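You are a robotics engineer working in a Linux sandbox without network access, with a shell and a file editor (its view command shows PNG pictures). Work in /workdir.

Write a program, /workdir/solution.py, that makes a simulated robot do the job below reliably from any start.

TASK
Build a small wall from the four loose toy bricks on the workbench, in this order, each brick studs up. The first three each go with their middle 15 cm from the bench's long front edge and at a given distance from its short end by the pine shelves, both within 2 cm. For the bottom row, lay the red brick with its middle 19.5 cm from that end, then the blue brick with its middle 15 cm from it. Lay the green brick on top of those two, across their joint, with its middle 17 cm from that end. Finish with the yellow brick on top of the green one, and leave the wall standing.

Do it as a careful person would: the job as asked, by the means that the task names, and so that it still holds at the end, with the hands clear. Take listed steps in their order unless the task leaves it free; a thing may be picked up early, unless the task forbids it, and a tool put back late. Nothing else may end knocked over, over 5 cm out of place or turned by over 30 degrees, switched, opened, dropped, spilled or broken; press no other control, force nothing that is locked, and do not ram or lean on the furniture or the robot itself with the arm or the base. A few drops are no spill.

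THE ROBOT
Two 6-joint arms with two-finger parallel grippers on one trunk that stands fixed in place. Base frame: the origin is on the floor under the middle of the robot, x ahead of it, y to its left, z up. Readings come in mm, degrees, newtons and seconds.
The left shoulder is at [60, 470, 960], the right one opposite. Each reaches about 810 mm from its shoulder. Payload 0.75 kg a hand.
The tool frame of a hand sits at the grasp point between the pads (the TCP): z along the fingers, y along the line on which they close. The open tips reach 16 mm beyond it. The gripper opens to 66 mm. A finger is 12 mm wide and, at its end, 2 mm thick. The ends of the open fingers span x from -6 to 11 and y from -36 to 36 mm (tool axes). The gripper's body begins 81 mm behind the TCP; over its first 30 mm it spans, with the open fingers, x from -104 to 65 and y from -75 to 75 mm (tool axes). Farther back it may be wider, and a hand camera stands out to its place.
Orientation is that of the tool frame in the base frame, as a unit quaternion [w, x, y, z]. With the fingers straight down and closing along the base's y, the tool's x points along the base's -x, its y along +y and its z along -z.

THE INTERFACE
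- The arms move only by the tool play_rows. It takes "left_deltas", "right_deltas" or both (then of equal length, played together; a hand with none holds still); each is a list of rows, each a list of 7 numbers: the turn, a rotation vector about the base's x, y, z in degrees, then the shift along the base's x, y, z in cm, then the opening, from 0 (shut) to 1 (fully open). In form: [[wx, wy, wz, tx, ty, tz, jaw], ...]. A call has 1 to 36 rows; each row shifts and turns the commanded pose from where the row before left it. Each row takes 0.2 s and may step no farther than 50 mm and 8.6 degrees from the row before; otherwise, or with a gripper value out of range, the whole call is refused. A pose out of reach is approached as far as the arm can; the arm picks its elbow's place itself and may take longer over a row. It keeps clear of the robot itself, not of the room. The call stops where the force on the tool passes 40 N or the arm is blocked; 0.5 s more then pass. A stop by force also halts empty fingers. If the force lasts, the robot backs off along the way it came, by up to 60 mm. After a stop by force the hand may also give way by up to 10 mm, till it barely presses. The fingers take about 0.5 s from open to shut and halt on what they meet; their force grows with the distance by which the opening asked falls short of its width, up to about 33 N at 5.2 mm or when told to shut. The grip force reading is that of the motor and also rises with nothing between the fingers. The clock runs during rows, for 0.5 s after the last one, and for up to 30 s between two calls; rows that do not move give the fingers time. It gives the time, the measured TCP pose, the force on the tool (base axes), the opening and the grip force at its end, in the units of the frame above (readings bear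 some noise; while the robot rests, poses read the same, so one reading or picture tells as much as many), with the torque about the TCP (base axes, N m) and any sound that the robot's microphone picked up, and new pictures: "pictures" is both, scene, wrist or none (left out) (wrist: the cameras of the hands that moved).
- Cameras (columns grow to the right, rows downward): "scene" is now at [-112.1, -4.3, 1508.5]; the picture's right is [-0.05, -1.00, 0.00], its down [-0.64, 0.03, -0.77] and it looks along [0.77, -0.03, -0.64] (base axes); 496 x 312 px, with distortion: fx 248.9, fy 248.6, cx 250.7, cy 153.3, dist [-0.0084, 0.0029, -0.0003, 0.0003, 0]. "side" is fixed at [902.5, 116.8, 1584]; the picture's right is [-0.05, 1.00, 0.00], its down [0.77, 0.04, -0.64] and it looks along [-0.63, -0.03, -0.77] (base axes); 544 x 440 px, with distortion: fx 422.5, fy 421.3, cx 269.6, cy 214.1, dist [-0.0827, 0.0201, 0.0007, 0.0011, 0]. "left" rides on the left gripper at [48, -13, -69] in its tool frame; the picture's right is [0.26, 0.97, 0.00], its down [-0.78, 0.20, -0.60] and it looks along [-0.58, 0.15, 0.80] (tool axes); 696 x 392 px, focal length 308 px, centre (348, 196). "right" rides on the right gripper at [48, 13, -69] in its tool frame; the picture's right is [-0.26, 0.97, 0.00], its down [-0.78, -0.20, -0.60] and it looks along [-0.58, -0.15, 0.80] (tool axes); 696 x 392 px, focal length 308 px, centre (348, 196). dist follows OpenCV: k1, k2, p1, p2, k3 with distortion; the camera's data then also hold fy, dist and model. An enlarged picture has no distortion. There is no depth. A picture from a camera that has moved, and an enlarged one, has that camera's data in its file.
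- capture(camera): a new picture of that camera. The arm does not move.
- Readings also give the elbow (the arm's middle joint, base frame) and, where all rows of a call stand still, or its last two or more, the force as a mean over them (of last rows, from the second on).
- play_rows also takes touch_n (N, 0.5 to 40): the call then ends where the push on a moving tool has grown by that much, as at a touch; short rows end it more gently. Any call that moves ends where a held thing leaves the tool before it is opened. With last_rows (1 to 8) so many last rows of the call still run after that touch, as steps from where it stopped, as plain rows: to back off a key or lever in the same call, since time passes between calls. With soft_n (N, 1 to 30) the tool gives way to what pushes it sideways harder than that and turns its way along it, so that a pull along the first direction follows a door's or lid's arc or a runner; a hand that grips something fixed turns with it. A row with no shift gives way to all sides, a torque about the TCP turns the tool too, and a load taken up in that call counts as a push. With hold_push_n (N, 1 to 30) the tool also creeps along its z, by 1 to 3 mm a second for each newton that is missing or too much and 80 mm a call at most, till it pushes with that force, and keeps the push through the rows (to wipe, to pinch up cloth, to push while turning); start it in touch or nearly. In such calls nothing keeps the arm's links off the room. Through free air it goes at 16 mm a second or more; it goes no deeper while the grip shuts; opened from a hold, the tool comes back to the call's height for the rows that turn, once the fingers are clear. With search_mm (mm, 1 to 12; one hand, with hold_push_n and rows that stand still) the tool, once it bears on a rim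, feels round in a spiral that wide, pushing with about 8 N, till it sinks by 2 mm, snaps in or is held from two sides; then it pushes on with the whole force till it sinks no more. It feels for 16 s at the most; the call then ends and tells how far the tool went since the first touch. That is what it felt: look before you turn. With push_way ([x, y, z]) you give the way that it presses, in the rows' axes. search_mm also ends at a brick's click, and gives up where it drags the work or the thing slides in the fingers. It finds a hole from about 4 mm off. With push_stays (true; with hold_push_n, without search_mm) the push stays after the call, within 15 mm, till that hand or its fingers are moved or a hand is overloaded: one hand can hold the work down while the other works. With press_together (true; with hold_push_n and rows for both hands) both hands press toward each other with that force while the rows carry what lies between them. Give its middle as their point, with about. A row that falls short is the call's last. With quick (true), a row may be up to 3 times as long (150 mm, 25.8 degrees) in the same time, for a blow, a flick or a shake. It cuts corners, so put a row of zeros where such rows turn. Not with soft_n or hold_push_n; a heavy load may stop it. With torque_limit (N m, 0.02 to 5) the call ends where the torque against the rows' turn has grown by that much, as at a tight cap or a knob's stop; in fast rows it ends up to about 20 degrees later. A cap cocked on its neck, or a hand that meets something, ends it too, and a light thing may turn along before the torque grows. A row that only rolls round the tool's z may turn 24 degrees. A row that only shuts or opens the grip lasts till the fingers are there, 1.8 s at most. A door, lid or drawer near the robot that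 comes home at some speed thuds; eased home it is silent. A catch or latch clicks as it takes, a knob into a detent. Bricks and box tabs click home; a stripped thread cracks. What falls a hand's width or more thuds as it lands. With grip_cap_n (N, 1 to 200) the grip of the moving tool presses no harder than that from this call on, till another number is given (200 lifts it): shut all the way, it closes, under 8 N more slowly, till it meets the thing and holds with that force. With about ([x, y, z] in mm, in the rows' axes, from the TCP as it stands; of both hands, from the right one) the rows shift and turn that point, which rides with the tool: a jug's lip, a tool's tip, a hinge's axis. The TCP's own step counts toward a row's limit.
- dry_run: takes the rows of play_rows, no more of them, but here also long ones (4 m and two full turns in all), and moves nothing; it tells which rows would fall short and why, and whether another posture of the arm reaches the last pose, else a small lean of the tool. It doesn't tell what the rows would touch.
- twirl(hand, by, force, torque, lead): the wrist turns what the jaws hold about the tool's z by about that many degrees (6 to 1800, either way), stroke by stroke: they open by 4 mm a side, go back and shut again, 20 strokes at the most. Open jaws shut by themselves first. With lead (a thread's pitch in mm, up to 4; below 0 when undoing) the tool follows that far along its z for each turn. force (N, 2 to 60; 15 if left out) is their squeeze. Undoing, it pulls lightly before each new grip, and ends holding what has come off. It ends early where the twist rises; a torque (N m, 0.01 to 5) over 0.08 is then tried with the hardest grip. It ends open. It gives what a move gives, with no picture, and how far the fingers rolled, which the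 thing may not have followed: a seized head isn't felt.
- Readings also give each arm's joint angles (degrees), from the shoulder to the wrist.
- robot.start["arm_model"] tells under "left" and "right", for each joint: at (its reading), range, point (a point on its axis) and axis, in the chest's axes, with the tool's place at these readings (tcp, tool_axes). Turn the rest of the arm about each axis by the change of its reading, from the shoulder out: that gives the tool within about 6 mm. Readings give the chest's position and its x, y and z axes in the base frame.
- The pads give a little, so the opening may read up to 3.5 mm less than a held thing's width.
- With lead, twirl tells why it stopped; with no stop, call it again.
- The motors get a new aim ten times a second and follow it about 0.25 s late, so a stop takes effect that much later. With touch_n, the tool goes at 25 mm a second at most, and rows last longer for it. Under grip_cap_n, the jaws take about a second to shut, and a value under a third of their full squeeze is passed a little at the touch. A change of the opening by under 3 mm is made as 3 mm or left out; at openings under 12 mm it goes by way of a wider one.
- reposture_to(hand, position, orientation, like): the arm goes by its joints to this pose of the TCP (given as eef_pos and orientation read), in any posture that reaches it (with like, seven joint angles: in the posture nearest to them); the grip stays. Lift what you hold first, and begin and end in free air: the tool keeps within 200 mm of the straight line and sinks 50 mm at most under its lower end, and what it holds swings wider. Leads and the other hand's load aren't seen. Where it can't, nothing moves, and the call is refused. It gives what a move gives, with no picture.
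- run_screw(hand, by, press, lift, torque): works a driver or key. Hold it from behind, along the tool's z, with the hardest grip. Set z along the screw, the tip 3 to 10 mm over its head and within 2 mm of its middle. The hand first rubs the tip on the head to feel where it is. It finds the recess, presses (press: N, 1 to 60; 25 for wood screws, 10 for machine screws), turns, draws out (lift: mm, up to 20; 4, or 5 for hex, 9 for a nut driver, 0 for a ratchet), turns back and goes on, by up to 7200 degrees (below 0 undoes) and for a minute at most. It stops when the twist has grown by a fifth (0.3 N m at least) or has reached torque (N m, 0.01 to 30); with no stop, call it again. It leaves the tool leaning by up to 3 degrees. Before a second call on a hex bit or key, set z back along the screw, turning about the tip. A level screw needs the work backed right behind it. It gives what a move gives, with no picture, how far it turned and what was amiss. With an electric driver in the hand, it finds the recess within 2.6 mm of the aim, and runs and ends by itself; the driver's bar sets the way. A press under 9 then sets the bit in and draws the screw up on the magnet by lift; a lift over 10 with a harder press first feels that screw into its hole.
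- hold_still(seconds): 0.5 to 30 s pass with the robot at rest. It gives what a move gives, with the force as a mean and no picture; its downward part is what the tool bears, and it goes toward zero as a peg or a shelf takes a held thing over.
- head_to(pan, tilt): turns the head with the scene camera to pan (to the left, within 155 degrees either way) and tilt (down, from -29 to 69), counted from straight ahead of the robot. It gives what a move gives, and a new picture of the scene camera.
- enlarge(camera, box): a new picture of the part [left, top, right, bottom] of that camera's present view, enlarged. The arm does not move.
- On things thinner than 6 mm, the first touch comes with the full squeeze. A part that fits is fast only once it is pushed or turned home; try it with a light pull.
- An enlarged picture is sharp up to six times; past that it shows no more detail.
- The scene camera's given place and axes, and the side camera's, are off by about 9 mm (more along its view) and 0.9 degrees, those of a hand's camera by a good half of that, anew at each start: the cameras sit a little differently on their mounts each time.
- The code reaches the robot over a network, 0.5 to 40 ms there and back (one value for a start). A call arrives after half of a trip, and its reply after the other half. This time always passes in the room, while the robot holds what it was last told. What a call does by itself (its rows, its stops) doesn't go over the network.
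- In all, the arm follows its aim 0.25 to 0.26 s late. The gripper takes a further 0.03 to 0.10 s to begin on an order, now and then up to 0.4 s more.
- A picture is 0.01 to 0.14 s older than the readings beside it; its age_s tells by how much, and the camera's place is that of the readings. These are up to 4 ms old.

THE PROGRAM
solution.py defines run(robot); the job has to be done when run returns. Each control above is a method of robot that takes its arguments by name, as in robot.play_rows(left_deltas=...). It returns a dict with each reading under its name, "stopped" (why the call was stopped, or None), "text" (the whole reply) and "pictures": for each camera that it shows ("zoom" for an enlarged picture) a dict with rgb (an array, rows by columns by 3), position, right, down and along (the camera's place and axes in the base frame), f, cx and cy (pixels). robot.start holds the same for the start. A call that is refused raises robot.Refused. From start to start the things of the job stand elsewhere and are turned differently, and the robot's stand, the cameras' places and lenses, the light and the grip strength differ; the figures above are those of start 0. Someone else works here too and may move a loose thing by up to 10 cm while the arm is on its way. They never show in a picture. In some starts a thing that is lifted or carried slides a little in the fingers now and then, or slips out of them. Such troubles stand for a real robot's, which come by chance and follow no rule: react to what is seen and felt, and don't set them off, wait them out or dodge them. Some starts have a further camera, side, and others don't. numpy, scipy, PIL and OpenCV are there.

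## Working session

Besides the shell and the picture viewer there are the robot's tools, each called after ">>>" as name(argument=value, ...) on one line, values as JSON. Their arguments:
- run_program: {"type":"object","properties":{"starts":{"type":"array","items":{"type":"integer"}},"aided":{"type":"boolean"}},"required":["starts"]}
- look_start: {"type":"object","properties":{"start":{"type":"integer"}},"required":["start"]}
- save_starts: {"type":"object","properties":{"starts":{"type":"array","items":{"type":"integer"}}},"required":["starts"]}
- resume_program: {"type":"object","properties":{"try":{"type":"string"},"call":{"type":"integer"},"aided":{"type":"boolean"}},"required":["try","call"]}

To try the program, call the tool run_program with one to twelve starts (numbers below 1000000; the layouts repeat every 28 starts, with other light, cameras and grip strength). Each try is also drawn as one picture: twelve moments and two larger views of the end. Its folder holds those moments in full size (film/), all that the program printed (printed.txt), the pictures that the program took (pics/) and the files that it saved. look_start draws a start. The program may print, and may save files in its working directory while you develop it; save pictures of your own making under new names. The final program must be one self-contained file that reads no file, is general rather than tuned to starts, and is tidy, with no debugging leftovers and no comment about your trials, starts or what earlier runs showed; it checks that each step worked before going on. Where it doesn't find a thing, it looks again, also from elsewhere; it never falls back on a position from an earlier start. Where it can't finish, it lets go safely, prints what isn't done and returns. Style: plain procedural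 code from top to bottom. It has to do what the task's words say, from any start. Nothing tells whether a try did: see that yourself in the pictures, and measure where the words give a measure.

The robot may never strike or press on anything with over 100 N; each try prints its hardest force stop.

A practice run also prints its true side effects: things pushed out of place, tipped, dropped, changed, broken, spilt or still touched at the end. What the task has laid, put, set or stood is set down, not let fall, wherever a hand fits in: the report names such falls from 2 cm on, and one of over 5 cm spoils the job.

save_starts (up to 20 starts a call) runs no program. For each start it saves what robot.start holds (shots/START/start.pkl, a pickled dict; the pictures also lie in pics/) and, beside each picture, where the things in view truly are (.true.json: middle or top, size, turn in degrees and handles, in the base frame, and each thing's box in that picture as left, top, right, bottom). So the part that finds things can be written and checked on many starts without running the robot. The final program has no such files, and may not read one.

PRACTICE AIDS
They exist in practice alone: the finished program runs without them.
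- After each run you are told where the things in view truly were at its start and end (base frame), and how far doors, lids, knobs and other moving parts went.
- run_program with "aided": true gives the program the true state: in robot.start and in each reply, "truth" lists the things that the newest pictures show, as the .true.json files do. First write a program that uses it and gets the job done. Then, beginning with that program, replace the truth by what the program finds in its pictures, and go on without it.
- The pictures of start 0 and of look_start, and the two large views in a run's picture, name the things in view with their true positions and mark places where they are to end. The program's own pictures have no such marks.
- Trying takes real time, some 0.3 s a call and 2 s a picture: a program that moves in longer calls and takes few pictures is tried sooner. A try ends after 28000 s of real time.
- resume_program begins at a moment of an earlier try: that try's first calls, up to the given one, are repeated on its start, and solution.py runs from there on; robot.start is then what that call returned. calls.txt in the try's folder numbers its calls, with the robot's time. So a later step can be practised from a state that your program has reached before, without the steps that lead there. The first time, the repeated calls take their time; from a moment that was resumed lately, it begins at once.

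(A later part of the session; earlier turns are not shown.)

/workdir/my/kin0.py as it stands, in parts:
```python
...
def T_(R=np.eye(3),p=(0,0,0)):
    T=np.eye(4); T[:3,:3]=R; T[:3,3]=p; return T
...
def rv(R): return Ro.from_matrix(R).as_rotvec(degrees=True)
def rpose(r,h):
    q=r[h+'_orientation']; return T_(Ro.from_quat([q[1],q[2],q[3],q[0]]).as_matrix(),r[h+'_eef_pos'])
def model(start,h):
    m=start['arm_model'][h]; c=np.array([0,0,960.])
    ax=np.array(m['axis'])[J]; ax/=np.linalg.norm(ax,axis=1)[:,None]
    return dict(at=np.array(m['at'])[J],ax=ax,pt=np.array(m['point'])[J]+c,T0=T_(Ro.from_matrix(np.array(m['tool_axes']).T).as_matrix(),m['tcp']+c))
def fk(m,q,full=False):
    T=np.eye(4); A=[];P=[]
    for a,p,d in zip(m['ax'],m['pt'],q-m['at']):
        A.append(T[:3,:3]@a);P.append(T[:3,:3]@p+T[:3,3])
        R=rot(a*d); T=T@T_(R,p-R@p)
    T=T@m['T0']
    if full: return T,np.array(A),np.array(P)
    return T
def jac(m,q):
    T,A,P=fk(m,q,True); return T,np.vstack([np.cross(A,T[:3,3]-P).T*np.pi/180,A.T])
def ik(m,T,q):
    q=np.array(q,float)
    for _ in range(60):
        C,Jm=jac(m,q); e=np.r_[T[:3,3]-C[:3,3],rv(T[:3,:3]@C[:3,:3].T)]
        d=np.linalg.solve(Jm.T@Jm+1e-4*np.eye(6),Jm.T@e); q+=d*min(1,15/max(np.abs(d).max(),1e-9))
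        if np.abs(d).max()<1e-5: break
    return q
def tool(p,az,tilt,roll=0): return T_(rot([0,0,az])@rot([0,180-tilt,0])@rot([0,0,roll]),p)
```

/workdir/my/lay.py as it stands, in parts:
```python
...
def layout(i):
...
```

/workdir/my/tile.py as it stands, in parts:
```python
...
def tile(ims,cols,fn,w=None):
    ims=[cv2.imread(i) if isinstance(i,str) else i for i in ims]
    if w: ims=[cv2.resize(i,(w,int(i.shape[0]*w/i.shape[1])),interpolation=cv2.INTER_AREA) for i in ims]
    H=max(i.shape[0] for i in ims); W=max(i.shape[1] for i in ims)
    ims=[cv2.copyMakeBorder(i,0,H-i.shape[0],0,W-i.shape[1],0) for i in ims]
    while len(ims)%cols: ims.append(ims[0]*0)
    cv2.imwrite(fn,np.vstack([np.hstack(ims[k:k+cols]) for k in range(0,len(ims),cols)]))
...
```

View /workdir/my/t1.png

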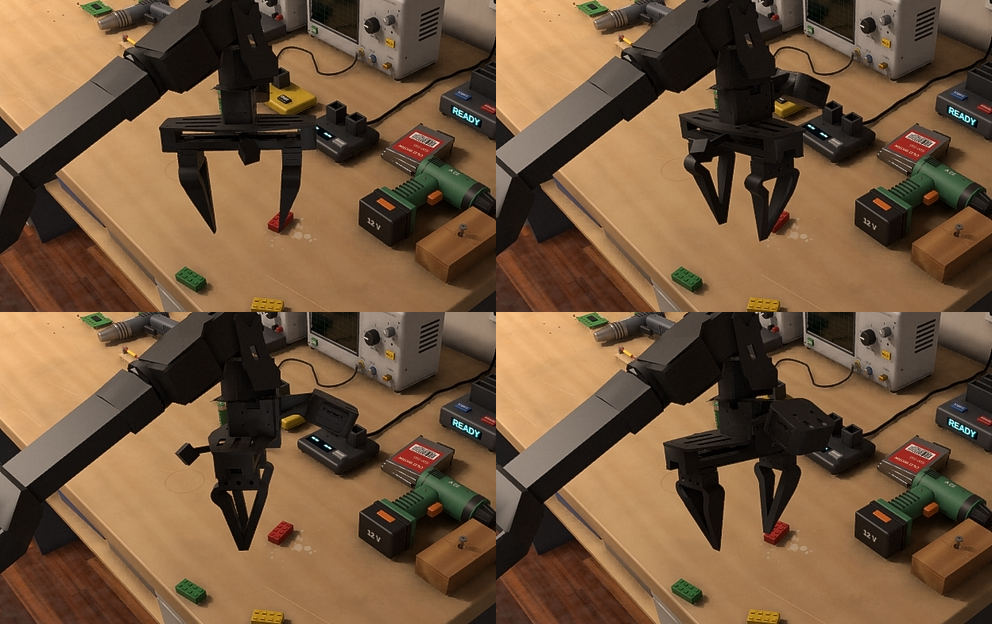

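```bash
cd /workdir; cat > my/a1.py <<'E'
exec(open('my/kin0.py').read())
L=pickle.load(open('runs/004_start3/log.pkl','rb'))
S=L[0][3]; M={h:model(S,h) for h in('left','right')}
n=0
for tag,h,q,r in L:
    if q is None or tag.startswith('step'): continue
    T=fk(M[h],q); C=rpose(r,h)
    qm=np.array(r[h+'_joint angles'])[J]
    _,Jm=jac(M[h],qm)
    tau=(Jm[:3]*180/np.pi/1000).T@r[h+'_ft_force']+Jm[3:].T@r[h+'_moment']
    print(tag,h[0],(C-T)[:3,3].round(1),rv(C[:3,:3]@T[:3,:3].T).round(1),'dq',(qm-q).round(1),'tau',tau.round(2),qm.round(0))
print([x for x in L if x[0]=='shape'][1][3]['text'])
E
python3 my/a1.py; sed -n 8,20p runs/004_start3/calls.txt
```

```text
parkL l [ 2.2 -1.6 -0.5] [-0.2  0.8  0.2] dq [ 0.   1.  -0.8  0.4  0.6  0.1] tau [ 0.28 -0.03 -3.99  0.17 -2.14  0.05] [ 10. -15. 100.   0.  95.  11.]
parkR r [3.  2.5 3.3] [ 0.1  0.2 -0.2] dq [-0.1  0.9 -1.4  0.2  0.8  0.1] tau [ 0.52 -0.18 -4.04  0.29 -2.46 -0.01] [ 35. -11.  96.   0.  95.  35.]
shape l [ 0.6  1.7 -0.5] [ 0.2 -0.2  0.5] dq [-0.1 -0.6  1.  -0.2 -0.5  0.2] tau [ 0.84  2.35  5.65 -0.38  4.82  0.03] [ 41.  36.  38.  15. 120.  48.]
shape l [-0.3  0.1 -0.1] [-0.2  0.3  0.5] dq [-0.1 -0.   0.2  0.5 -0.1  0.5] tau [ 1.09  1.92  4.4  -0.13  3.64  0.03] [ 41.  37.  37.  16. 121.   3.]
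shape l [-0.1 -0.2 -0.6] [-0.   1.1  0.4] dq [-0.3  0.9 -1.2  1.   1.   0.7] tau [-0.51 -1.33 -0.61  0.04  0.39  0.01] [ 41.  38.  36.  16. 122. -42.]
shape l [ 0.6 -0.1 -0. ] [0.5 1.4 0.2] dq [-0.3  2.  -3.2  1.1  2.5  0.8] tau [ 1.2   1.45  3.68  0.1   3.4  -0.  ] [ 41.  39.  34.  16. 123. -87.]
base l [ -0.6  -1.1 -16.5] [ 0.8  1.7 -0.6] dq [-0.2  1.8 -0.   1.   0.1 -1.2] tau [ 0.09 -0.62 -5.57  0.14 -3.36  0.  ] [39. 20. 86.  2. 46. -3.]
view l [  1.3   1.5 -11.3] [0.3 1.  0.1] dq [-0.5  1.1  0.6  0.5 -0.7 -0.5] tau [ 0.11 -0.32 -5.15  0.02 -3.77 -0.01] [45. 15. 91. -2. 67. 20.]
view l [-3.2  0.1  0. ] [ 0.1  0.4 -0.4] dq [ 0.1 -0.3  0.5  0.2  0.2 -0.4] tau [-0.38  1.55  5.67  0.67  3.47 -0.02] [ 45.  16.  78. -16.  76.  60.]
view l [-1.5  1.8  0.4] [-0.  -0.4 -0. ] dq [ 0.1 -0.8  1.  -0.4 -0.5  0.1] tau [ 0.01  1.79  5.41 -0.09  3.22  0.03] [45. 18. 71. -0. 90. 44.]
view l [-0.2 -0.8 -8.8] [ 0.8  1.9 -0.2] dq [-0.2  1.7 -1.   0.5  1.5  0. ] tau [-0.66 -1.01 -4.5   0.46 -2.76  0.01] [ 37.  18.  81.  23.  68. -60.]
view l [-1.2  2.5 -1. ] [0.  1.7 0.4] dq [-0.5  0.6 -0.8  1.1  1.6  0.1] tau [-0.32  3.32  6.91 -0.29  4.67  0.06] [ 39.  32.  53.   5.  95. -71.]
view l [  0.2  -1.  -14.4] [ 0.7  2.1 -0.8] dq [-0.3  1.9 -0.3  1.   0.9 -1.1] tau [ 0.11 -0.02 -5.18  0.46 -3.53 -0.06] [ 35.  14.  84.  16.  59. -32.]
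view l [-1.9  3.3 -1.3] [-0.4  0.2 -0.3] dq [-0.3 -0.9  1.7  0.5 -1.1 -0.6] tau [-0.84  2.11  6.04  0.01  3.74  0.02] [43. 25. 72. -4. 71. 25.]
view l [-1.3  0.2 -2.3] [-0.1  1.2 -0.2] dq [-0.2  0.5 -0.4  0.8  0.8 -0.3] tau [ 0.9   3.01  6.72 -0.2   5.05  0.04] [ 38.  32.  50.   9.  86. -33.]
view l [  1.2  -0.1 -15.1] [ 0.9  1.7 -0.2] dq [-0.3  1.7 -0.1  0.6  0.1 -0.5] tau [-0.16 -0.7  -5.58 -0.02 -4.28  0.03] [46. 24. 69. -1. 79. 11.]
view l [  0.8  -1.  -12.2] [ 0.9  0.7 -0.2] dq [ 0.   1.3  0.5 -0.2 -0.5 -0. ] tau [-0.26 -1.02 -6.01 -0.31 -4.16  0.03] [46. 17. 80. -6. 81. 56.]
view l [ 0.4  4.  -0.6] [ 0.2 -0.1  0.1] dq [-0.3 -0.5  0.9 -0.1 -0.2 -0.1] tau [-0.3   1.95  6.07  0.13  4.05  0.04] [50. 22. 66. -5. 88. 45.]
view l [-2.8  1.2 -1.8] [ 0.4  1.3 -0.1] dq [-0.1  0.3 -0.3  0.6  1.2  0. ] tau [1.41 1.34 4.66 0.06 3.87 0.01] [ 45.  28.  58.  11.  86. -49.]
view l [-2.4 -0.5  1.8] [-0.5  0.6 -0.3] dq [-0.1 -0.3  0.2  0.9  0.1 -0.5] tau [ 0.04 -3.12 -2.31  0.17 -0.35 -0.01] [ 44.  31.  62.   2.  81. -16.]
view l [-0.4  2.1 -2.9] [-0.3  0.3 -0.3] dq [-0.3 -0.9  1.9  0.6 -1.2 -0.4] tau [-0.55  3.44  6.95 -0.05  5.06 -0.05] [48. 32. 48. -2. 94. 27.]
view l [ -1.4  -1.1 -15.8] [ 0.9  1.6 -0.5] dq [-0.   1.5  0.3  0.9 -0.  -0.9] tau [ 1.13 -0.4  -5.54  0.08 -3.67  0.02] [42. 21. 81. -8. 53. 18.]
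view l [-2.8  1.1 -2.6] [-0.3  0.9 -0.4] dq [-0.3 -0.3  1.   1.  -0.  -0.6] tau [ 0.66  2.85  6.9  -0.2   4.65  0.02] [ 38.  25.  61.   7.  77. -18.]
view l [0.1 1.1 2.3] [-0.3 -0.3 -0.1] dq [-0.2 -0.5  0.6  0.1 -0.5 -0.3] tau [ 0.27 -2.82 -3.03 -0.02 -1.22  0.02] [45. 27. 64. -9. 77. 37.]
view l [  2.    0.1 -10.8] [1.  1.1 0.1] dq [-0.3  1.3  0.1  0.2  0.  -0.3] tau [ 0.28 -0.43 -5.47 -0.41 -3.57  0.01] [ 49.  10.  87. -14.  68.  40.]
view l [-1.4 -0.4  2.4] [-0.1 -0.3 -0.9] dq [ 0.1 -0.6  0.6 -0.1 -0.6 -0.5] tau [ 0.44 -2.93 -2.66 -0.33 -0.44  0.07] [ 46.  19.  87. -29.  61.  71.]
view l [-2.2  1.5 -1.5] [ 0.2 -0.  -0.1] dq [ 0.1 -0.9  1.7 -0.2 -0.8  0.1] tau [-0.18  3.32  6.87  0.12  4.92  0.03] [39. 31. 49. -4. 97. 57.]
view l [  2.7   1.6 -10.6] [0.5 1.5 0.1] dq [-0.8  1.3  0.1  0.7  0.1 -0.7] tau [-0.39 -0.6  -5.56 -0.33 -3.67 -0.02] [44. 11. 83. -1. 74.  5.]
view l [-1.2  1.8  0.2] [-0.2  0.3 -0.4] dq [-0.3 -0.4  0.4  0.3  0.1 -0.6] tau [ 0.06  1.9   5.86 -0.13  3.43 -0.05] [44. 18. 74.  0. 87. 15.]
view l [-1.2  1.3  1.7] [-0.6  0.3 -0.5] dq [-0.4 -0.6  0.6  1.3 -0.2 -1.3] tau [ 0.6  -2.98 -2.51  0.1  -0.6  -0.02] [44. 24. 79.  1. 49.  0.]
parkL l [ 3.3 -0.   0.7] [-0.3  0.2 -0.5] dq [-0.3  0.7 -0.8  0.3  0.2 -0.9] tau [ 0.35 -0.5  -4.55  0.16 -2.91 -0.02] [ 10. -15. 100.   0.  95.  10.]
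view r [-0.8 -4.   1.3] [0.2 0.8 0.3] dq [-0.5 -0.8  0.8  1.   0.2 -0.7] tau [-1.32  2.27  6.45  0.01  5.24  0.04] [54. 28. 56. -8. 78. 25.]
view r [  0.5  -0.8 -13.2] [-1.4  1.   0.5] dq [-0.3  1.2  0.2  0.7 -0.2 -1.1] tau [ 1.14 -0.03 -5.13 -0.37 -3.53  0.05] [ 63.  22.  80. -26.  58.  53.]
view r [-2.7 -0.1  1.4] [0.3 1.  0.6] dq [-0.2 -0.2 -0.   1.3  0.6 -0.9] tau [ 0.04  1.16  4.7  -0.12  3.45  0.  ] [52. 25. 63.  2. 68. -3.]
view r [-1.8 -3.9 -0.5] [0.1 0.9 0.6] dq [-0.5 -0.7  1.   1.5  0.1 -1.3] tau [-1.11  1.92  6.05  0.05  4.64  0.04] [52. 28. 62. -8. 60. 17.]
view r [  3.9   2.3 -13.1] [-0.6  1.5 -0.1] dq [-0.6  1.9 -0.9  1.3  0.3 -0.7] tau [-0.08 -0.57 -5.88 -0.18 -4.88 -0.  ] [57. 24. 68. -2. 65.  7.]
view r [-2.3 -0.1  1.6] [0.1 0.  0.8] dq [ 0.2 -0.7  0.9  0.1 -0.6 -0.6] tau [-1.71  3.23  6.95  0.35  5.29 -0.01] [ 57.  38.  49. -17.  83.  61.]
view r [ -0.4   1.8 -14.3] [-1.1  2.5  0.7] dq [-0.3  2.2 -1.3  1.3  1.9 -1. ] tau [-0.94  0.08 -5.37  0.21 -3.57 -0.03] [ 44.  24.  80.  17.  49. -30.]
view r [-1.5 -3.2  0.9] [0.3 0.2 0.8] dq [-0.3 -1.1  1.8  0.6 -1.  -0.8] tau [-2.03  2.15  6.23  0.43  4.12  0.04] [ 65.  30.  65. -23.  57.  43.]
time: 14.1
left_eef_pos: [379.7, 130.1, 1059.9]
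left_orientation: [-0.162, 0.373, 0.911, -0.07]
left_ft_force: [-17.6, 15.0, -9.8]
left_mean force: [-12.34, 10.37, -5.95]
left_moment: [-0.21, -0.25, 0.11]
left_gripper_width: 65.9
left_grip_force: 0.1
left_joint angles: [41.1, 37.0, 0.0, 36.9, 15.7, 120.6, 2.8]
left_elbow: [232.0, 320.0, 1163.7]
right_eef_pos: [302.8, -298.0, 1093.1]
right_orientation: [-0.003, 0.002, 1.0, 0.0]
right_ft_force: [9.2, 9.9, 6.5]
right_mean force: [10.69, 8.8, 7.16]
right_moment: [-0.11, 0.03, -0.07]
right_gripper_width: 65.9
right_grip_force: 0.0
right_joint angles: [35.2, -11.3, 0.0, 96.2, 0.2, 95.4, 35.3]
right_elbow: [60.1, -470.2, 1266.0]
left joints allow a turn about the tool's z of: [170.0, -170.0]
chest position: [-0.0, 0.0, 960.1]
chest axes: [[1.0, 0.0, 0.0], [0.0, 1.0, 0.0], [0.0, 0.0, 1.0]]
head pan, tilt: [4.9, 46.0]
8 7.1 s enlarge
9 11.5 s play_rows
10 11.5 s enlarge
11 14.1 s play_rows
12 14.1 s enlarge
13 16.6 s play_rows
14 16.6 s enlarge
15 19.2 s play_rows
16 19.2 s enlarge
17 24.2 s play_rows
18 24.9 s play_rows
19 25.6 s play_rows
20 26.3 s play_rows
```

```bash
cd /workdir; cat my/kin0.py > solution.py; cat >> solution.py <<'E'
def run(robot):
    M={h:model(robot.start,h) for h in('left','right')}
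    C={h:rpose(robot.start,h) for h in M}
    def show(tag,h,r):
        T=rpose(r,h)
        print(tag,r['time'],(T-C[h])[:3,3].round(1),rv(T[:3,:3]@C[h][:3,:3].T).round(1),np.array(r[h+'_joint angles'])[J],np.round(r[h+'_ft_force']),r['stopped'] or '')
    def go(h,T,tag,jaw=1,step=20,**kw):
        d=(T-C[h])[:3,3]; w=rv(T[:3,:3]@C[h][:3,:3].T)
        n=int(max(1,np.ceil(np.linalg.norm(d)/step),np.ceil(np.linalg.norm(w)/6)))
        r=robot.play_rows(**{h+'_deltas':[np.r_[w/n,d/n/10,jaw].tolist()]*n},**kw); C[h]=T.copy(); show(tag,h,r)
    def by(d,tag,**kw):
        T=C['left'].copy(); T[:3,3]+=d; go('left',T,tag,**kw)
    def hold(s): show('  hold','left',robot.hold_still(seconds=s))
    go('right',tool([300,-300,1090],0,0),'parkR')
    go('left',tool([540,90,1000],-45,30),'out'); hold(0.5);hold(1);hold(2);hold(8)
    by([0,0,40],'up40'); hold(0.5);hold(2);hold(8)
    by([0,0,-40],'dn40'); hold(0.5);hold(2);hold(8)
    for k in range(3): by([0,0,-2],'dn2')
    for d,t in (([2,2,0],'lat+'),([-2,-2,0],'lat-'),([2,-2,0],'out'),([-2,2,0],'in'),([-2,2,0],'in'),([-2,2,0],'in'),([2,-2,0],'out'),([2,-2,0],'out')):
        by(d,t); hold(1); hold(3)
    by([0,0,-20],'dn20 slow',step=3); hold(1)
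    by([0,0,-20],'dn20 touch',step=3,touch_n=3); hold(1)
    by([0,0,-55],'dn55')
    for k in range(14): by([0,0,-2.5],'dn2.5')
    hold(2)
    by([0,0,50],'up50')
    by([0,0,-50],'dn50 touch',step=2,touch_n=3); hold(1)
    by([0,0,0],'zero')
    print('\n'*3000)
E
```

```text
(no output)
```

>>> run_program(starts=[2])

```text
start 2: the program ran to its end; ended at 120 s after 65 calls; force stops 0; side effects: none; picture: runs/005_start2/film.png
truly, at the start (base frame, mm): building block middle [614.0, 228.0, 867.0], turned 74.0 degrees; building block middle [447.0, -4.0, 867.0], turned -81.0 degrees; building block middle [433.0, 143.0, 867.0], turned 12.0 degrees; building block middle [483.0, 73.0, 867.0], turned 65.0 degrees; wood screw middle [583.0, -166.0, 898.0], slid to 0.0 (shut 0.0, open 15.0); batten with a screw middle [583.0, -166.0, 877.0], turned -135.0 degrees; orange-banded battery pack middle [624.0, -58.0, 885.0], turned -135.0 degrees; cordless driver trigger middle [675.0, -135.0, 885.0], slid to -0.0 (shut 0.0, open 8.0); cordless driver chuck middle [659.0, -211.0, 885.0], turned to 0.0 degrees (shut 0.0, open 360.0)
truly, at the end (base frame, mm): building block middle [614.0, 228.0, 867.0], turned 74.0 degrees; bare front strip of the workbench top [1131.0, 679.0, 860.0], turned -135.0 degrees; building block middle [447.0, -4.0, 867.0], turned -81.0 degrees; building block middle [433.0, 143.0, 867.0], turned 12.0 degrees; building block middle [483.0, 73.0, 867.0], turned 65.0 degrees; orange-banded battery pack middle [624.0, -58.0, 885.0], turned -135.0 degrees; bench drawer marked drivers middle [689.0, 18.0, 704.0], slid to 0.0 (shut 0.0, open 464.0); wood screw middle [583.0, -166.0, 898.0], slid to 0.0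 (shut 0.0, open 15.0); batten with a screw middle [583.0, -166.0, 877.0], turned -135.0 degrees; cordless driver trigger middle [675.0, -135.0, 885.0], slid to -0.0 (shut 0.0, open 8.0); cordless driver middle [674.0, -129.0, 885.0], turned -135.0 degrees; battery charger drain key middle [811.0, 16.0, 887.0], slid to -0.0 (shut 0.0, open 3.0); battery charger middle [856.0, 21.0, 886.0], turned -135.0 degrees; cordless driver chuck middle [659.0, -211.0, 885.0], turned to 0.0 degrees (shut 0.0, open 360.0); rechargeable battery middle [867.0, 175.0, 884.0], turned -135.0 degrees; hard disk middle [816.0, -118.0, 884.0], turned 53.0 degrees
truly, parts that move: wood screw slides from 0 (shut) to 15 (open) mm: 0 at the start, 0 to 0 on the way, 0 at the end; cordless driver trigger slides from 0 (shut) to 8 (open) mm: -0 at the start, -0 to -0 on the way, -0 at the end; cordless driver chuck turns from 0 (shut) to 360 (open) degrees: 0 at the start, 0 to 0 on the way, 0 at the end; battery charger drain key slides from 0 (shut) to 3 (open) mm: -0 at the start, -0 to -0 on the way, -0 at the end; bench drawer marked drivers slides from 0 (shut) to 464 (open) mm: 0 at the start, 0 to 0 on the way, 0 at the end
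```

```bash
cd /workdir; grep -v '^$' runs/005_start2/printed.txt | sed -E 's/ +/ /g; s/\. / /g; s/\.\]/]/g;s/\[ /[/g'
```

```text
parkR 2.8 [3.5 2.6 0.2] [-0.1 0.3 -0.2] [35.2 -11 96.4 0.2 95.1 35.4] [10 8 5] 
out 6.1 [-5.7 1.4 -4.2] [0.2 1.2 0 ] [37.1 32.6 59.3 5.1 59.7 -9.2] [-17 12 -3] 
 hold 7.1 [-4.9 0.8 -4.1] [0.2 1.2 0 ] [37.1 32.7 59.1 5.1 59.7 -9.2] [-17 12 -3] 
 hold 8.6 [-4.9 0.8 -4.1] [0.2 1.2 0 ] [37.1 32.7 59.1 5.1 59.7 -9.2] [-15 12 -3] 
 hold 11.2 [-4.9 0.8 -4.1] [0.2 1.2 0 ] [37.1 32.7 59.1 5.1 59.7 -9.2] [-17 12 -4] 
 hold 19.7 [-4.9 0.8 -4.1] [0.2 1.2 0 ] [37.1 32.7 59.1 5.1 59.7 -9.2] [-16 11 -4] 
up40 20.6 [-3.2 -0.5 -3.4] [-0.1 0.8 -0.4] [37.1 33.3 50.4 5 67.2 -8.9] [-18 14 -7] 
 hold 21.6 [-3.2 -0.4 -3 ] [-0.1 0.8 -0.4] [37.1 33.4 50.2 5 67.4 -8.9] [-20 14 -9] 
 hold 24.2 [-3.2 -0.4 -3 ] [-0.1 0.8 -0.4] [37.1 33.4 50.2 5 67.4 -8.9] [-19 14 -8] 
 hold 32.7 [-3.2 -0.4 -2.9] [-0.1 0.8 -0.4] [37.1 33.4 50.2 5 67.4 -8.9] [-20 14 -9] 
dn40 33.6 [-2.6 -0.3 -4.2] [0.1 1 0 ] [37.1 33.2 58.3 5.1 59.7 -9.3] [6 -6 5] 
 hold 34.7 [-2.6 -0.3 -5.1] [0.1 1 0 ] [37.1 33.2 58.5 5.1 59.5 -9.3] [6 -6 5] 
 hold 37.2 [-2.6 -0.3 -5.1] [0.1 1 0 ] [37.1 33.2 58.5 5.1 59.5 -9.3] [7 -5 6] 
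 hold 45.7 [-2.6 -0.3 -5.1] [0.1 1 0 ] [37.1 33.2 58.5 5.1 59.5 -9.3] [7 -5 6] 
dn2 46.5 [-2.9 0.1 -5.1] [0.1 1.1 -0 ] [37.1 33.2 58.9 5.2 59.2 -9.3] [7 -6 5] 
dn2 47.2 [-3 0.1 -6 ] [0.2 1.2 0 ] [37.1 33.2 59.4 5.2 58.8 -9.4] [7 -6 6] 
dn2 47.9 [-3.1 0 -4 ] [0.2 1.2 0 ] [37.1 33.2 59.4 5.2 58.8 -9.4] [-2 1 2] 
lat+ 48.6 [-3.2 0.2 -3.9] [0.1 1.1 -0 ] [36.8 33.2 59.4 5.4 58.8 -9.7] [4 -4 4] 
 hold 50.2 [-3.2 0.2 -3.9] [0.1 1.1 -0 ] [36.8 33.2 59.4 5.4 58.8 -9.7] [4 -4 4] 
 hold 53.7 [-3.2 0.2 -3.9] [0.1 1.1 -0 ] [36.8 33.2 59.4 5.4 58.8 -9.7] [4 -4 5] 
lat- 54.4 [-1.6 1.9 -4.8] [0.1 1.1 -0.1] [36.8 33.2 59.6 5.4 58.5 -9.7] [6 -3 6] 
 hold 56.0 [-1.6 1.8 -4.8] [0.1 1.1 -0.1] [36.8 33.2 59.6 5.4 58.5 -9.7] [6 -4 4] 
 hold 59.5 [-1.6 1.8 -4.8] [0.1 1.1 -0.1] [36.8 33.2 59.6 5.4 58.5 -9.7] [6 -3 5] 
out 60.2 [-2.5 2.7 -3.6] [-0.1 0.9 -0.1] [36.8 33.4 59.1 5.4 58.6 -9.7] [-18 14 -6] 
 hold 61.8 [-2.5 2.2 -3.4] [-0.1 0.9 -0.1] [36.9 33.5 59 5.3 58.6 -9.6] [-17 13 -6] 
 hold 65.3 [-2.5 2.2 -3.4] [-0.1 0.9 -0.1] [36.9 33.5 59 5.3 58.6 -9.6] [-17 14 -5] 
in 66.0 [-1.6 1.2 -6.6] [0.2 1.2 0 ] [36.9 33.4 59.5 5.3 58.5 -9.6] [8 -6 6] 
 hold 67.5 [-1.6 1.2 -6.7] [0.2 1.2 0 ] [36.9 33.4 59.5 5.3 58.5 -9.6] [5 -4 4] 
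 hold 71.1 [-1.6 1.2 -6.7] [0.2 1.2 0 ] [36.9 33.4 59.5 5.3 58.5 -9.6] [6 -4 4] 
in 71.8 [-1.3 0.3 -12.1] [0.6 1.7 -0.1] [36.9 33.4 60.4 5.3 58.2 -9.6] [13 -10 5] 
 hold 73.3 [-1.5 0.5 -13 ] [0.6 1.7 -0.1] [36.9 33.4 60.5 5.3 58.2 -9.6] [13 -10 4] 
 hold 76.8 [-1.5 0.5 -13 ] [0.6 1.7 -0.1] [36.9 33.4 60.5 5.3 58.2 -9.6] [13 -9 4] 
in 77.6 [-1.4 0.2 -20.3] [1.1 2.3 -0 ] [36.9 33.4 61.8 5.3 57.6 -9.6] [19 -13 4] 
 hold 79.1 [-1.4 0.2 -20.3] [1.1 2.3 -0 ] [36.9 33.4 61.8 5.3 57.6 -9.6] [17 -12 3] 
 hold 82.6 [-1.4 0.2 -20.3] [1.1 2.3 -0 ] [36.9 33.4 61.8 5.3 57.6 -9.6] [17 -13 3] 
out 83.4 [-2.9 1.6 -18.7] [0.8 2.1 0 ] [36.9 33.4 61.5 5.3 57.6 -9.6] [-6 4 -7] 
 hold 84.9 [-2.7 1.4 -18.2] [0.8 2 0.1] [36.9 33.4 61.4 5.3 57.6 -9.6] [-7 4 -9] 
 hold 88.4 [-2.7 1.4 -18.2] [0.8 2 0.1] [36.9 33.4 61.4 5.3 57.6 -9.6] [-6 5 -7] 
out 89.2 [-2.6 2.1 -11.5] [0.4 1.5 -0.1] [36.9 33.4 60.3 5.3 58.1 -9.6] [-11 8 -6] 
 hold 90.7 [-2.6 2.1 -11.3] [0.4 1.5 -0.1] [36.9 33.4 60.3 5.3 58.1 -9.6] [-11 8 -6] 
 hold 94.2 [-2.6 2.1 -11.3] [0.4 1.5 -0.1] [36.9 33.4 60.3 5.3 58.1 -9.6] [-11 10 -7] 
dn20 slow 96.1 [-1.8 1.1 -1.4] [-0 0.9 0.1] [36.9 33.4 62.5 5.5 55.2 -9.8] [4 -3 6] 
 hold 97.7 [-1.8 1.1 -1.4] [-0 0.9 0.1] [36.9 33.4 62.5 5.5 55.1 -9.8] [3 -2 5] 
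dn20 touch 99.6 [-2.5 1.8 1.5] [-0.1 0.7 0.1] [36.9 33.5 65.8 5.7 51.6 -10.3] [3 -2 6] 
 hold 101.1 [-2.6 1.8 1.4] [-0.1 0.7 0.1] [36.9 33.5 65.8 5.7 51.6 -10.3] [2 -2 6] 
dn55 102.3 [-2.5 1.9 1.9] [-0.3 0.7 0.1] [36.9 36.3 71.5 6.6 43 -11.5] [3 -2 6] 
dn2.5 103.0 [-2.3 1.7 1.8] [-0.3 0.7 0.1] [36.9 36.6 71.6 6.7 42.7 -11.6] [2 -2 6] 
dn2.5 103.7 [-2.4 1.4 0.9] [-0.1 0.7 0.1] [36.9 36.9 71.7 6.7 42.3 -11.7] [3 -2 5] 
dn2.5 104.5 [-2.7 2 0.8] [-0.1 0.7 0.1] [36.9 36.9 72.3 6.8 41.8 -11.8] [3 -3 6] 
dn2.5 105.2 [-2.5 1.7 1.2] [-0.3 0.7 0.1] [36.9 37.1 72.3 6.8 41.5 -11.9] [1 -2 5] 
dn2.5 105.9 [-2 1.3 1.7] [-0.3 0.7 0.1] [36.9 37.3 72.3 6.9 41.3 -11.9] [3 -2 6] 
dn2.5 106.7 [-2.2 1.6 1.9] [-0.3 0.7 0.1] [36.9 37.5 72.5 6.9 40.9 -11.9] [3 -2 5] 
dn2.5 107.4 [-2.2 1.5 1.6] [-0.2 0.6 0.2] [36.9 37.6 72.7 6.9 40.5 -11.9] [3 -2 7] 
dn2.5 108.1 [-2.4 1.9 1.7] [-0.2 0.6 0.2] [36.9 37.8 73 7 40.1 -12 ] [3 -2 6] 
dn2.5 108.9 [-2.1 1.2 1.4] [-0.3 0.7 0.1] [36.9 38.1 73.1 7.1 39.7 -12.2] [2 -2 6] 
dn2.5 109.6 [-1.9 1.3 2.7] [-0.3 0.5 0 ] [36.9 38.2 73.1 7.1 39.6 -12.2] [2 -2 6] 
dn2.5 110.4 [-1.5 1.3 4.9] [-0.3 0.5 0 ] [36.9 38.2 73.2 7.1 39.3 -12.3] [4 -4 13] 
dn2.5 111.1 [-1.4 1.3 7.3] [-0.5 0.4 0 ] [36.9 38.1 73.4 7.2 38.9 -12.3] [4 -3 14] 
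dn2.5 111.8 [-1.4 1.3 9.7] [-0.6 0.2 0.2] [36.9 38.1 73.5 7.2 38.7 -12.3] [0 -1 16] 
dn2.5 112.6 [-1 0.9 12.3] [-0.8 0.1 0.1] [36.9 38.1 73.7 7.3 38.3 -12.3] [-1 1 18] 
 hold 115.1 [-1 0.8 12.3] [-0.8 -0 0.2] [36.9 38.1 73.7 7.3 38.2 -12.3] [-2 2 16] 
up50 116.2 [-6.4 3.7 -28.4] [1.2 2.5 -0.5] [36.9 37.7 71.3 6.8 44.2 -12.1] [-1 0 -8] 
dn50 touch 117.3 [-6.2 3.4 22.5] [1.2 2.4 -0.5] [36.9 37.7 71.2 6.8 44.3 -12.1] [8 -6 3] stopped in row 3 (left hand): the force on the tool changed by as much as was asked; the commanded pose now lies on the row's line, as far along as the tool got
 hold 118.8 [-6.2 3.4 22.5] [1.2 2.4 -0.5] [36.9 37.7 71.2 6.8 44.3 -12.1] [7 -6 2] 
zero 119.5 [-6.2 3.4 22.5] [1.2 2.4 -0.5] [36.9 37.7 71.2 6.8 44.3 -12.1] [8 -6 2] 
```

```bash
cd /workdir; cat > my/col.py <<'E'
import pickle,json,numpy as np,cv2,sys
sys.path.insert(0,'my'); from lay import layout; from tile import tile
crops={k:[] for k in range(4)}
for i in range(40):
    s=pickle.load(open(f'shots/{i}/start.pkl','rb')); c,B=layout(i)
    for cam in ['right','left']:
        im=s['pictures'][cam]['rgb']
        for t in json.load(open(f'shots/{i}/pics/000_{cam}.true.json'))['things']:
            if t['name']!='building block' or 'box' not in t: continue
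            k=[j for j,b in enumerate(B) if b['centre']==t['centre']][0]
            l,tp,r,b=t['box']; u,v=(l+r)//2,(tp+b)//2
            if im[v,u].max()<70 or not(45<u<650 and 45<v<346): continue
            crops[k].append(im[v-45:v+45,u-45:u+45,::-1])
out=[]
for k,n in ((0,16),(1,16),(2,16),(3,32)):
    print(k,len(crops[k])); out+=crops[k][:n]+[crops[k][0]*0]*max(0,n-len(crops[k]))
def vis(c):
    h=cv2.cvtColor(cv2.GaussianBlur(c.astype(np.float32)/255,(0,0),0.8),cv2.COLOR_BGR2HSV)
    return cv2.applyColorMap(np.clip((h[...,0]-15)/40*255,0,255).astype(np.uint8),cv2.COLORMAP_JET),cv2.applyColorMap(np.clip(h[...,1]*255,0,255).astype(np.uint8),cv2.COLORMAP_JET)
out+=[vis(c)[0] for c in crops[3][:16]]+[vis(c)[1] for c in crops[3][:16]]
tile(out,16,'my/t1.png')
E
python3 my/col.py; cat > my/a2.py <<'E'
exec(open('my/kin0.py').read())
L=pickle.load(open('runs/004_start3/log.pkl','rb'))
S=L[0][3]; M={h:model(S,h) for h in('left','right')}
E=[];X=[]
for tag,h,q,r in L:
    if q is None or h!='left': continue
    qm=np.array(r[h+'_joint angles'])[J]; T=fk(M[h],qm); C=rpose(r,h)
    E.append(np.r_[(C-T)[:3,3],rv(C[:3,:3]@T[:3,:3].T)])
    if h in r['pictures']:
        p=r['pictures'][h]; K=T_(np.array([p['right'],p['down'],p['along']]).T,p['position'])
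        a=np.linalg.inv(T)@K;b=np.linalg.inv(C)@K; X.append(np.r_[a[:3,3],rv(a[:3,:3]),b[:3,3],rv(b[:3,:3])])
print(np.mean(E,0),np.std(E,0)); print(np.mean(X,0),np.std(X,0))
E
python3 my/a2.py
```

```text
0 42
1 48
2 38
3 32
[ 0.02  0.01  0.17 -0.02 -0.01  0.01] [0.23 0.25 0.44 0.06 0.06 0.05]
[ 49.28 -12.24 -69.31 -31.2  -23.95  72.35  49.34 -12.2  -69.3  -31.21 -23.94  72.37] [0.23 0.22 0.37 0.04 0.06 0.05 0.13 0.17 0.2  0.04 0.06 0.04]
```

View /workdir/my/t1.png

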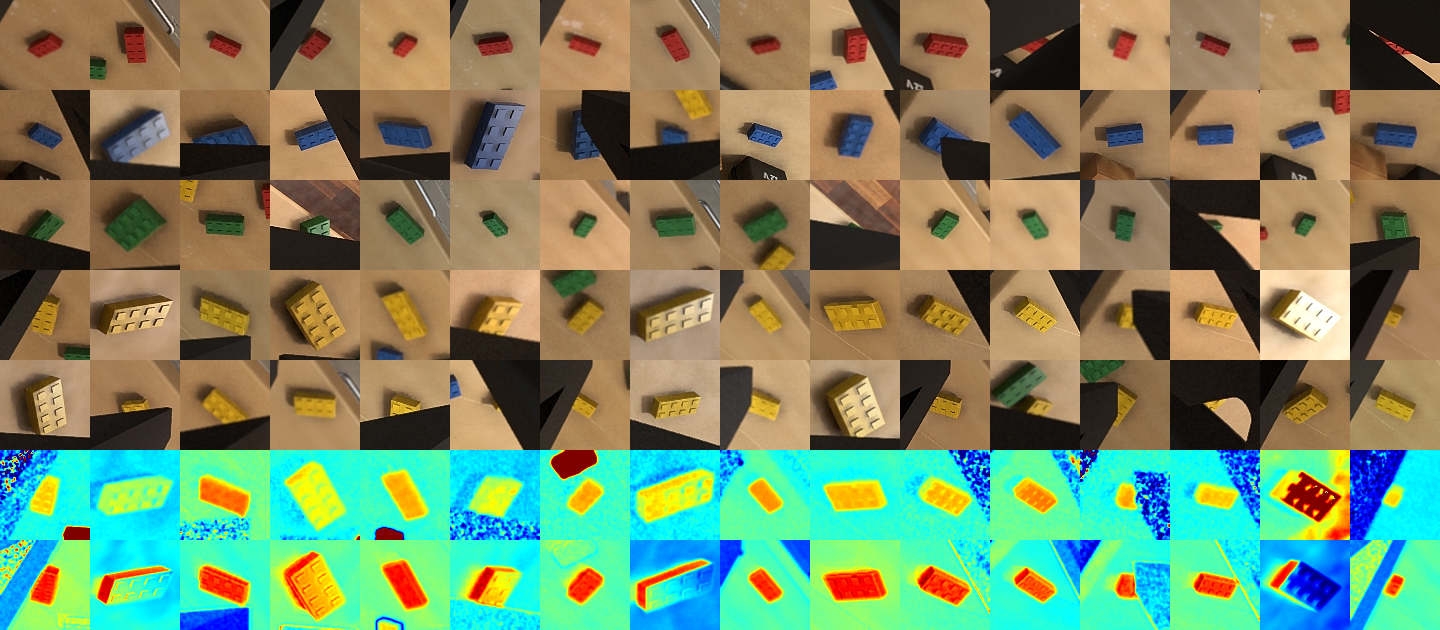

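```bash
cd /workdir; cat my/kin0.py > solution.py; cat >> solution.py <<'E'
LOG=[]
def run(robot):
    M={h:model(robot.start,h) for h in('left','right')}
    Q={h:M[h]['at'].copy() for h in M}
    SH={'left':np.array([60,470,960.]),'right':np.array([60,-470,960.])}
    def note(tag,h,q,r):
        Q[h]=q.copy(); qm=np.array(r[h+'_joint angles'])[J]
        print(tag,h[0],r['time'],'dq',(qm-q).round(1),'q',qm.round(0),'F',np.round(r[h+'_ft_force']),r['stopped'] or '')
        LOG.append((tag,h,q.copy(),r))
    def rep(h,T,tag):
        q=ik(M[h],T,Q[h]); x=Ro.from_matrix(T[:3,:3]).as_quat()
        r=robot.reposture_to(hand=h,position=T[:3,3].tolist(),orientation=[float(x[3]),*x[:3].tolist()],like=np.insert(q,2,0).tolist())
        note(tag,h,q,r)
    def go(h,T,jaw,tag,hold=0,**kw):
        m=M[h]; q0=Q[h]; n=1; q=ik(m,T,q0)
        while True:
            Ts=[fk(m,q0+(q-q0)*k/n) for k in range(n+1)]
            rows=[[*rv(b[:3,:3]@a[:3,:3].T),*((b-a)[:3,3]/10),jaw] for a,b in zip(Ts,Ts[1:])]
            if all(np.linalg.norm(x[:3])<6 and np.linalg.norm(x[3:6])<2 for x in rows): break
            n+=1
        rows+=[[0]*6+[jaw]]*hold
        note(tag,h,q,robot.play_rows(**{h+'_deltas':np.array(rows).tolist()},**kw))
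    def zoomat(cam,pic,p,k,tag):
        R=np.array([pic['right'],pic['down'],pic['along']]); c=R@(p-pic['position']); u,v=c[:2]/c[2]*pic['f']+[pic['cx'],pic['cy']]
        H,W=pic['rgb'].shape[:2]; u=np.clip(u,W/k/2,W-W/k/2); v=np.clip(v,H/k/2,H-H/k/2)
        r=robot.enlarge(camera=cam,box=[float(x) for x in (u-W/k/2,v-H/k/2,u+W/k/2,v+H/k/2)]); LOG.append((tag,cam,None,r))
    LOG.append(('start',None,None,robot.start))
    B=[t for t in robot.start['truth'] if t['name']=='building block']
    PARK={'left':tool([300,370,1080],-20,10),'right':tool([250,-270,1080],40,10)}
    rep('left',PARK['left'],'park'); rep('right',PARK['right'],'park')
    r=robot.head_to(pan=5,tilt=46); LOG.append(('head',None,None,r)); sp=r['pictures']['scene']
    B=[t for t in r['truth'] if t['name']=='building block']
    zoomat('scene',sp,np.array([480,60,860]),480/sp['f'],'bench')
    for b in B: zoomat('scene',sp,np.array(b['centre']),6,'brick')
    for h,az0 in(('left',-45),('right',45)):
        for j in (1,0.7,0.35): go(h,tool([500,120,1000] if h=='left' else [420,30,1000],az0,25),j,'cal',hold=3,pictures='wrist')
        for b in B:
            c=np.array(b['centre']); rad=np.degrees(np.arctan2(*(c-SH[h])[1::-1]))
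            az=rad+(b['yaw']-rad+45)%90-45
            for t in (10,20,30,40,None):
                if t is None or np.linalg.norm(c+[0,0,110]-200*tool(c,az,t)[:3,2]-SH[h])<585: break
            if t is None: continue
            go(h,tool(c+[0,0,110],az,t),1,'high',hold=2,pictures='wrist')
            go(h,tool(c+[0,0,52],az,t),1,'low',hold=2,pictures='wrist')
            go(h,tool(c+[0,0,110],az,t),1,'up')
        go(h,PARK[h],1,'park')
    pickle.dump(LOG,open('log.pkl','wb'))
    print('\n'*3000)
E
```

```text
(no output)
```

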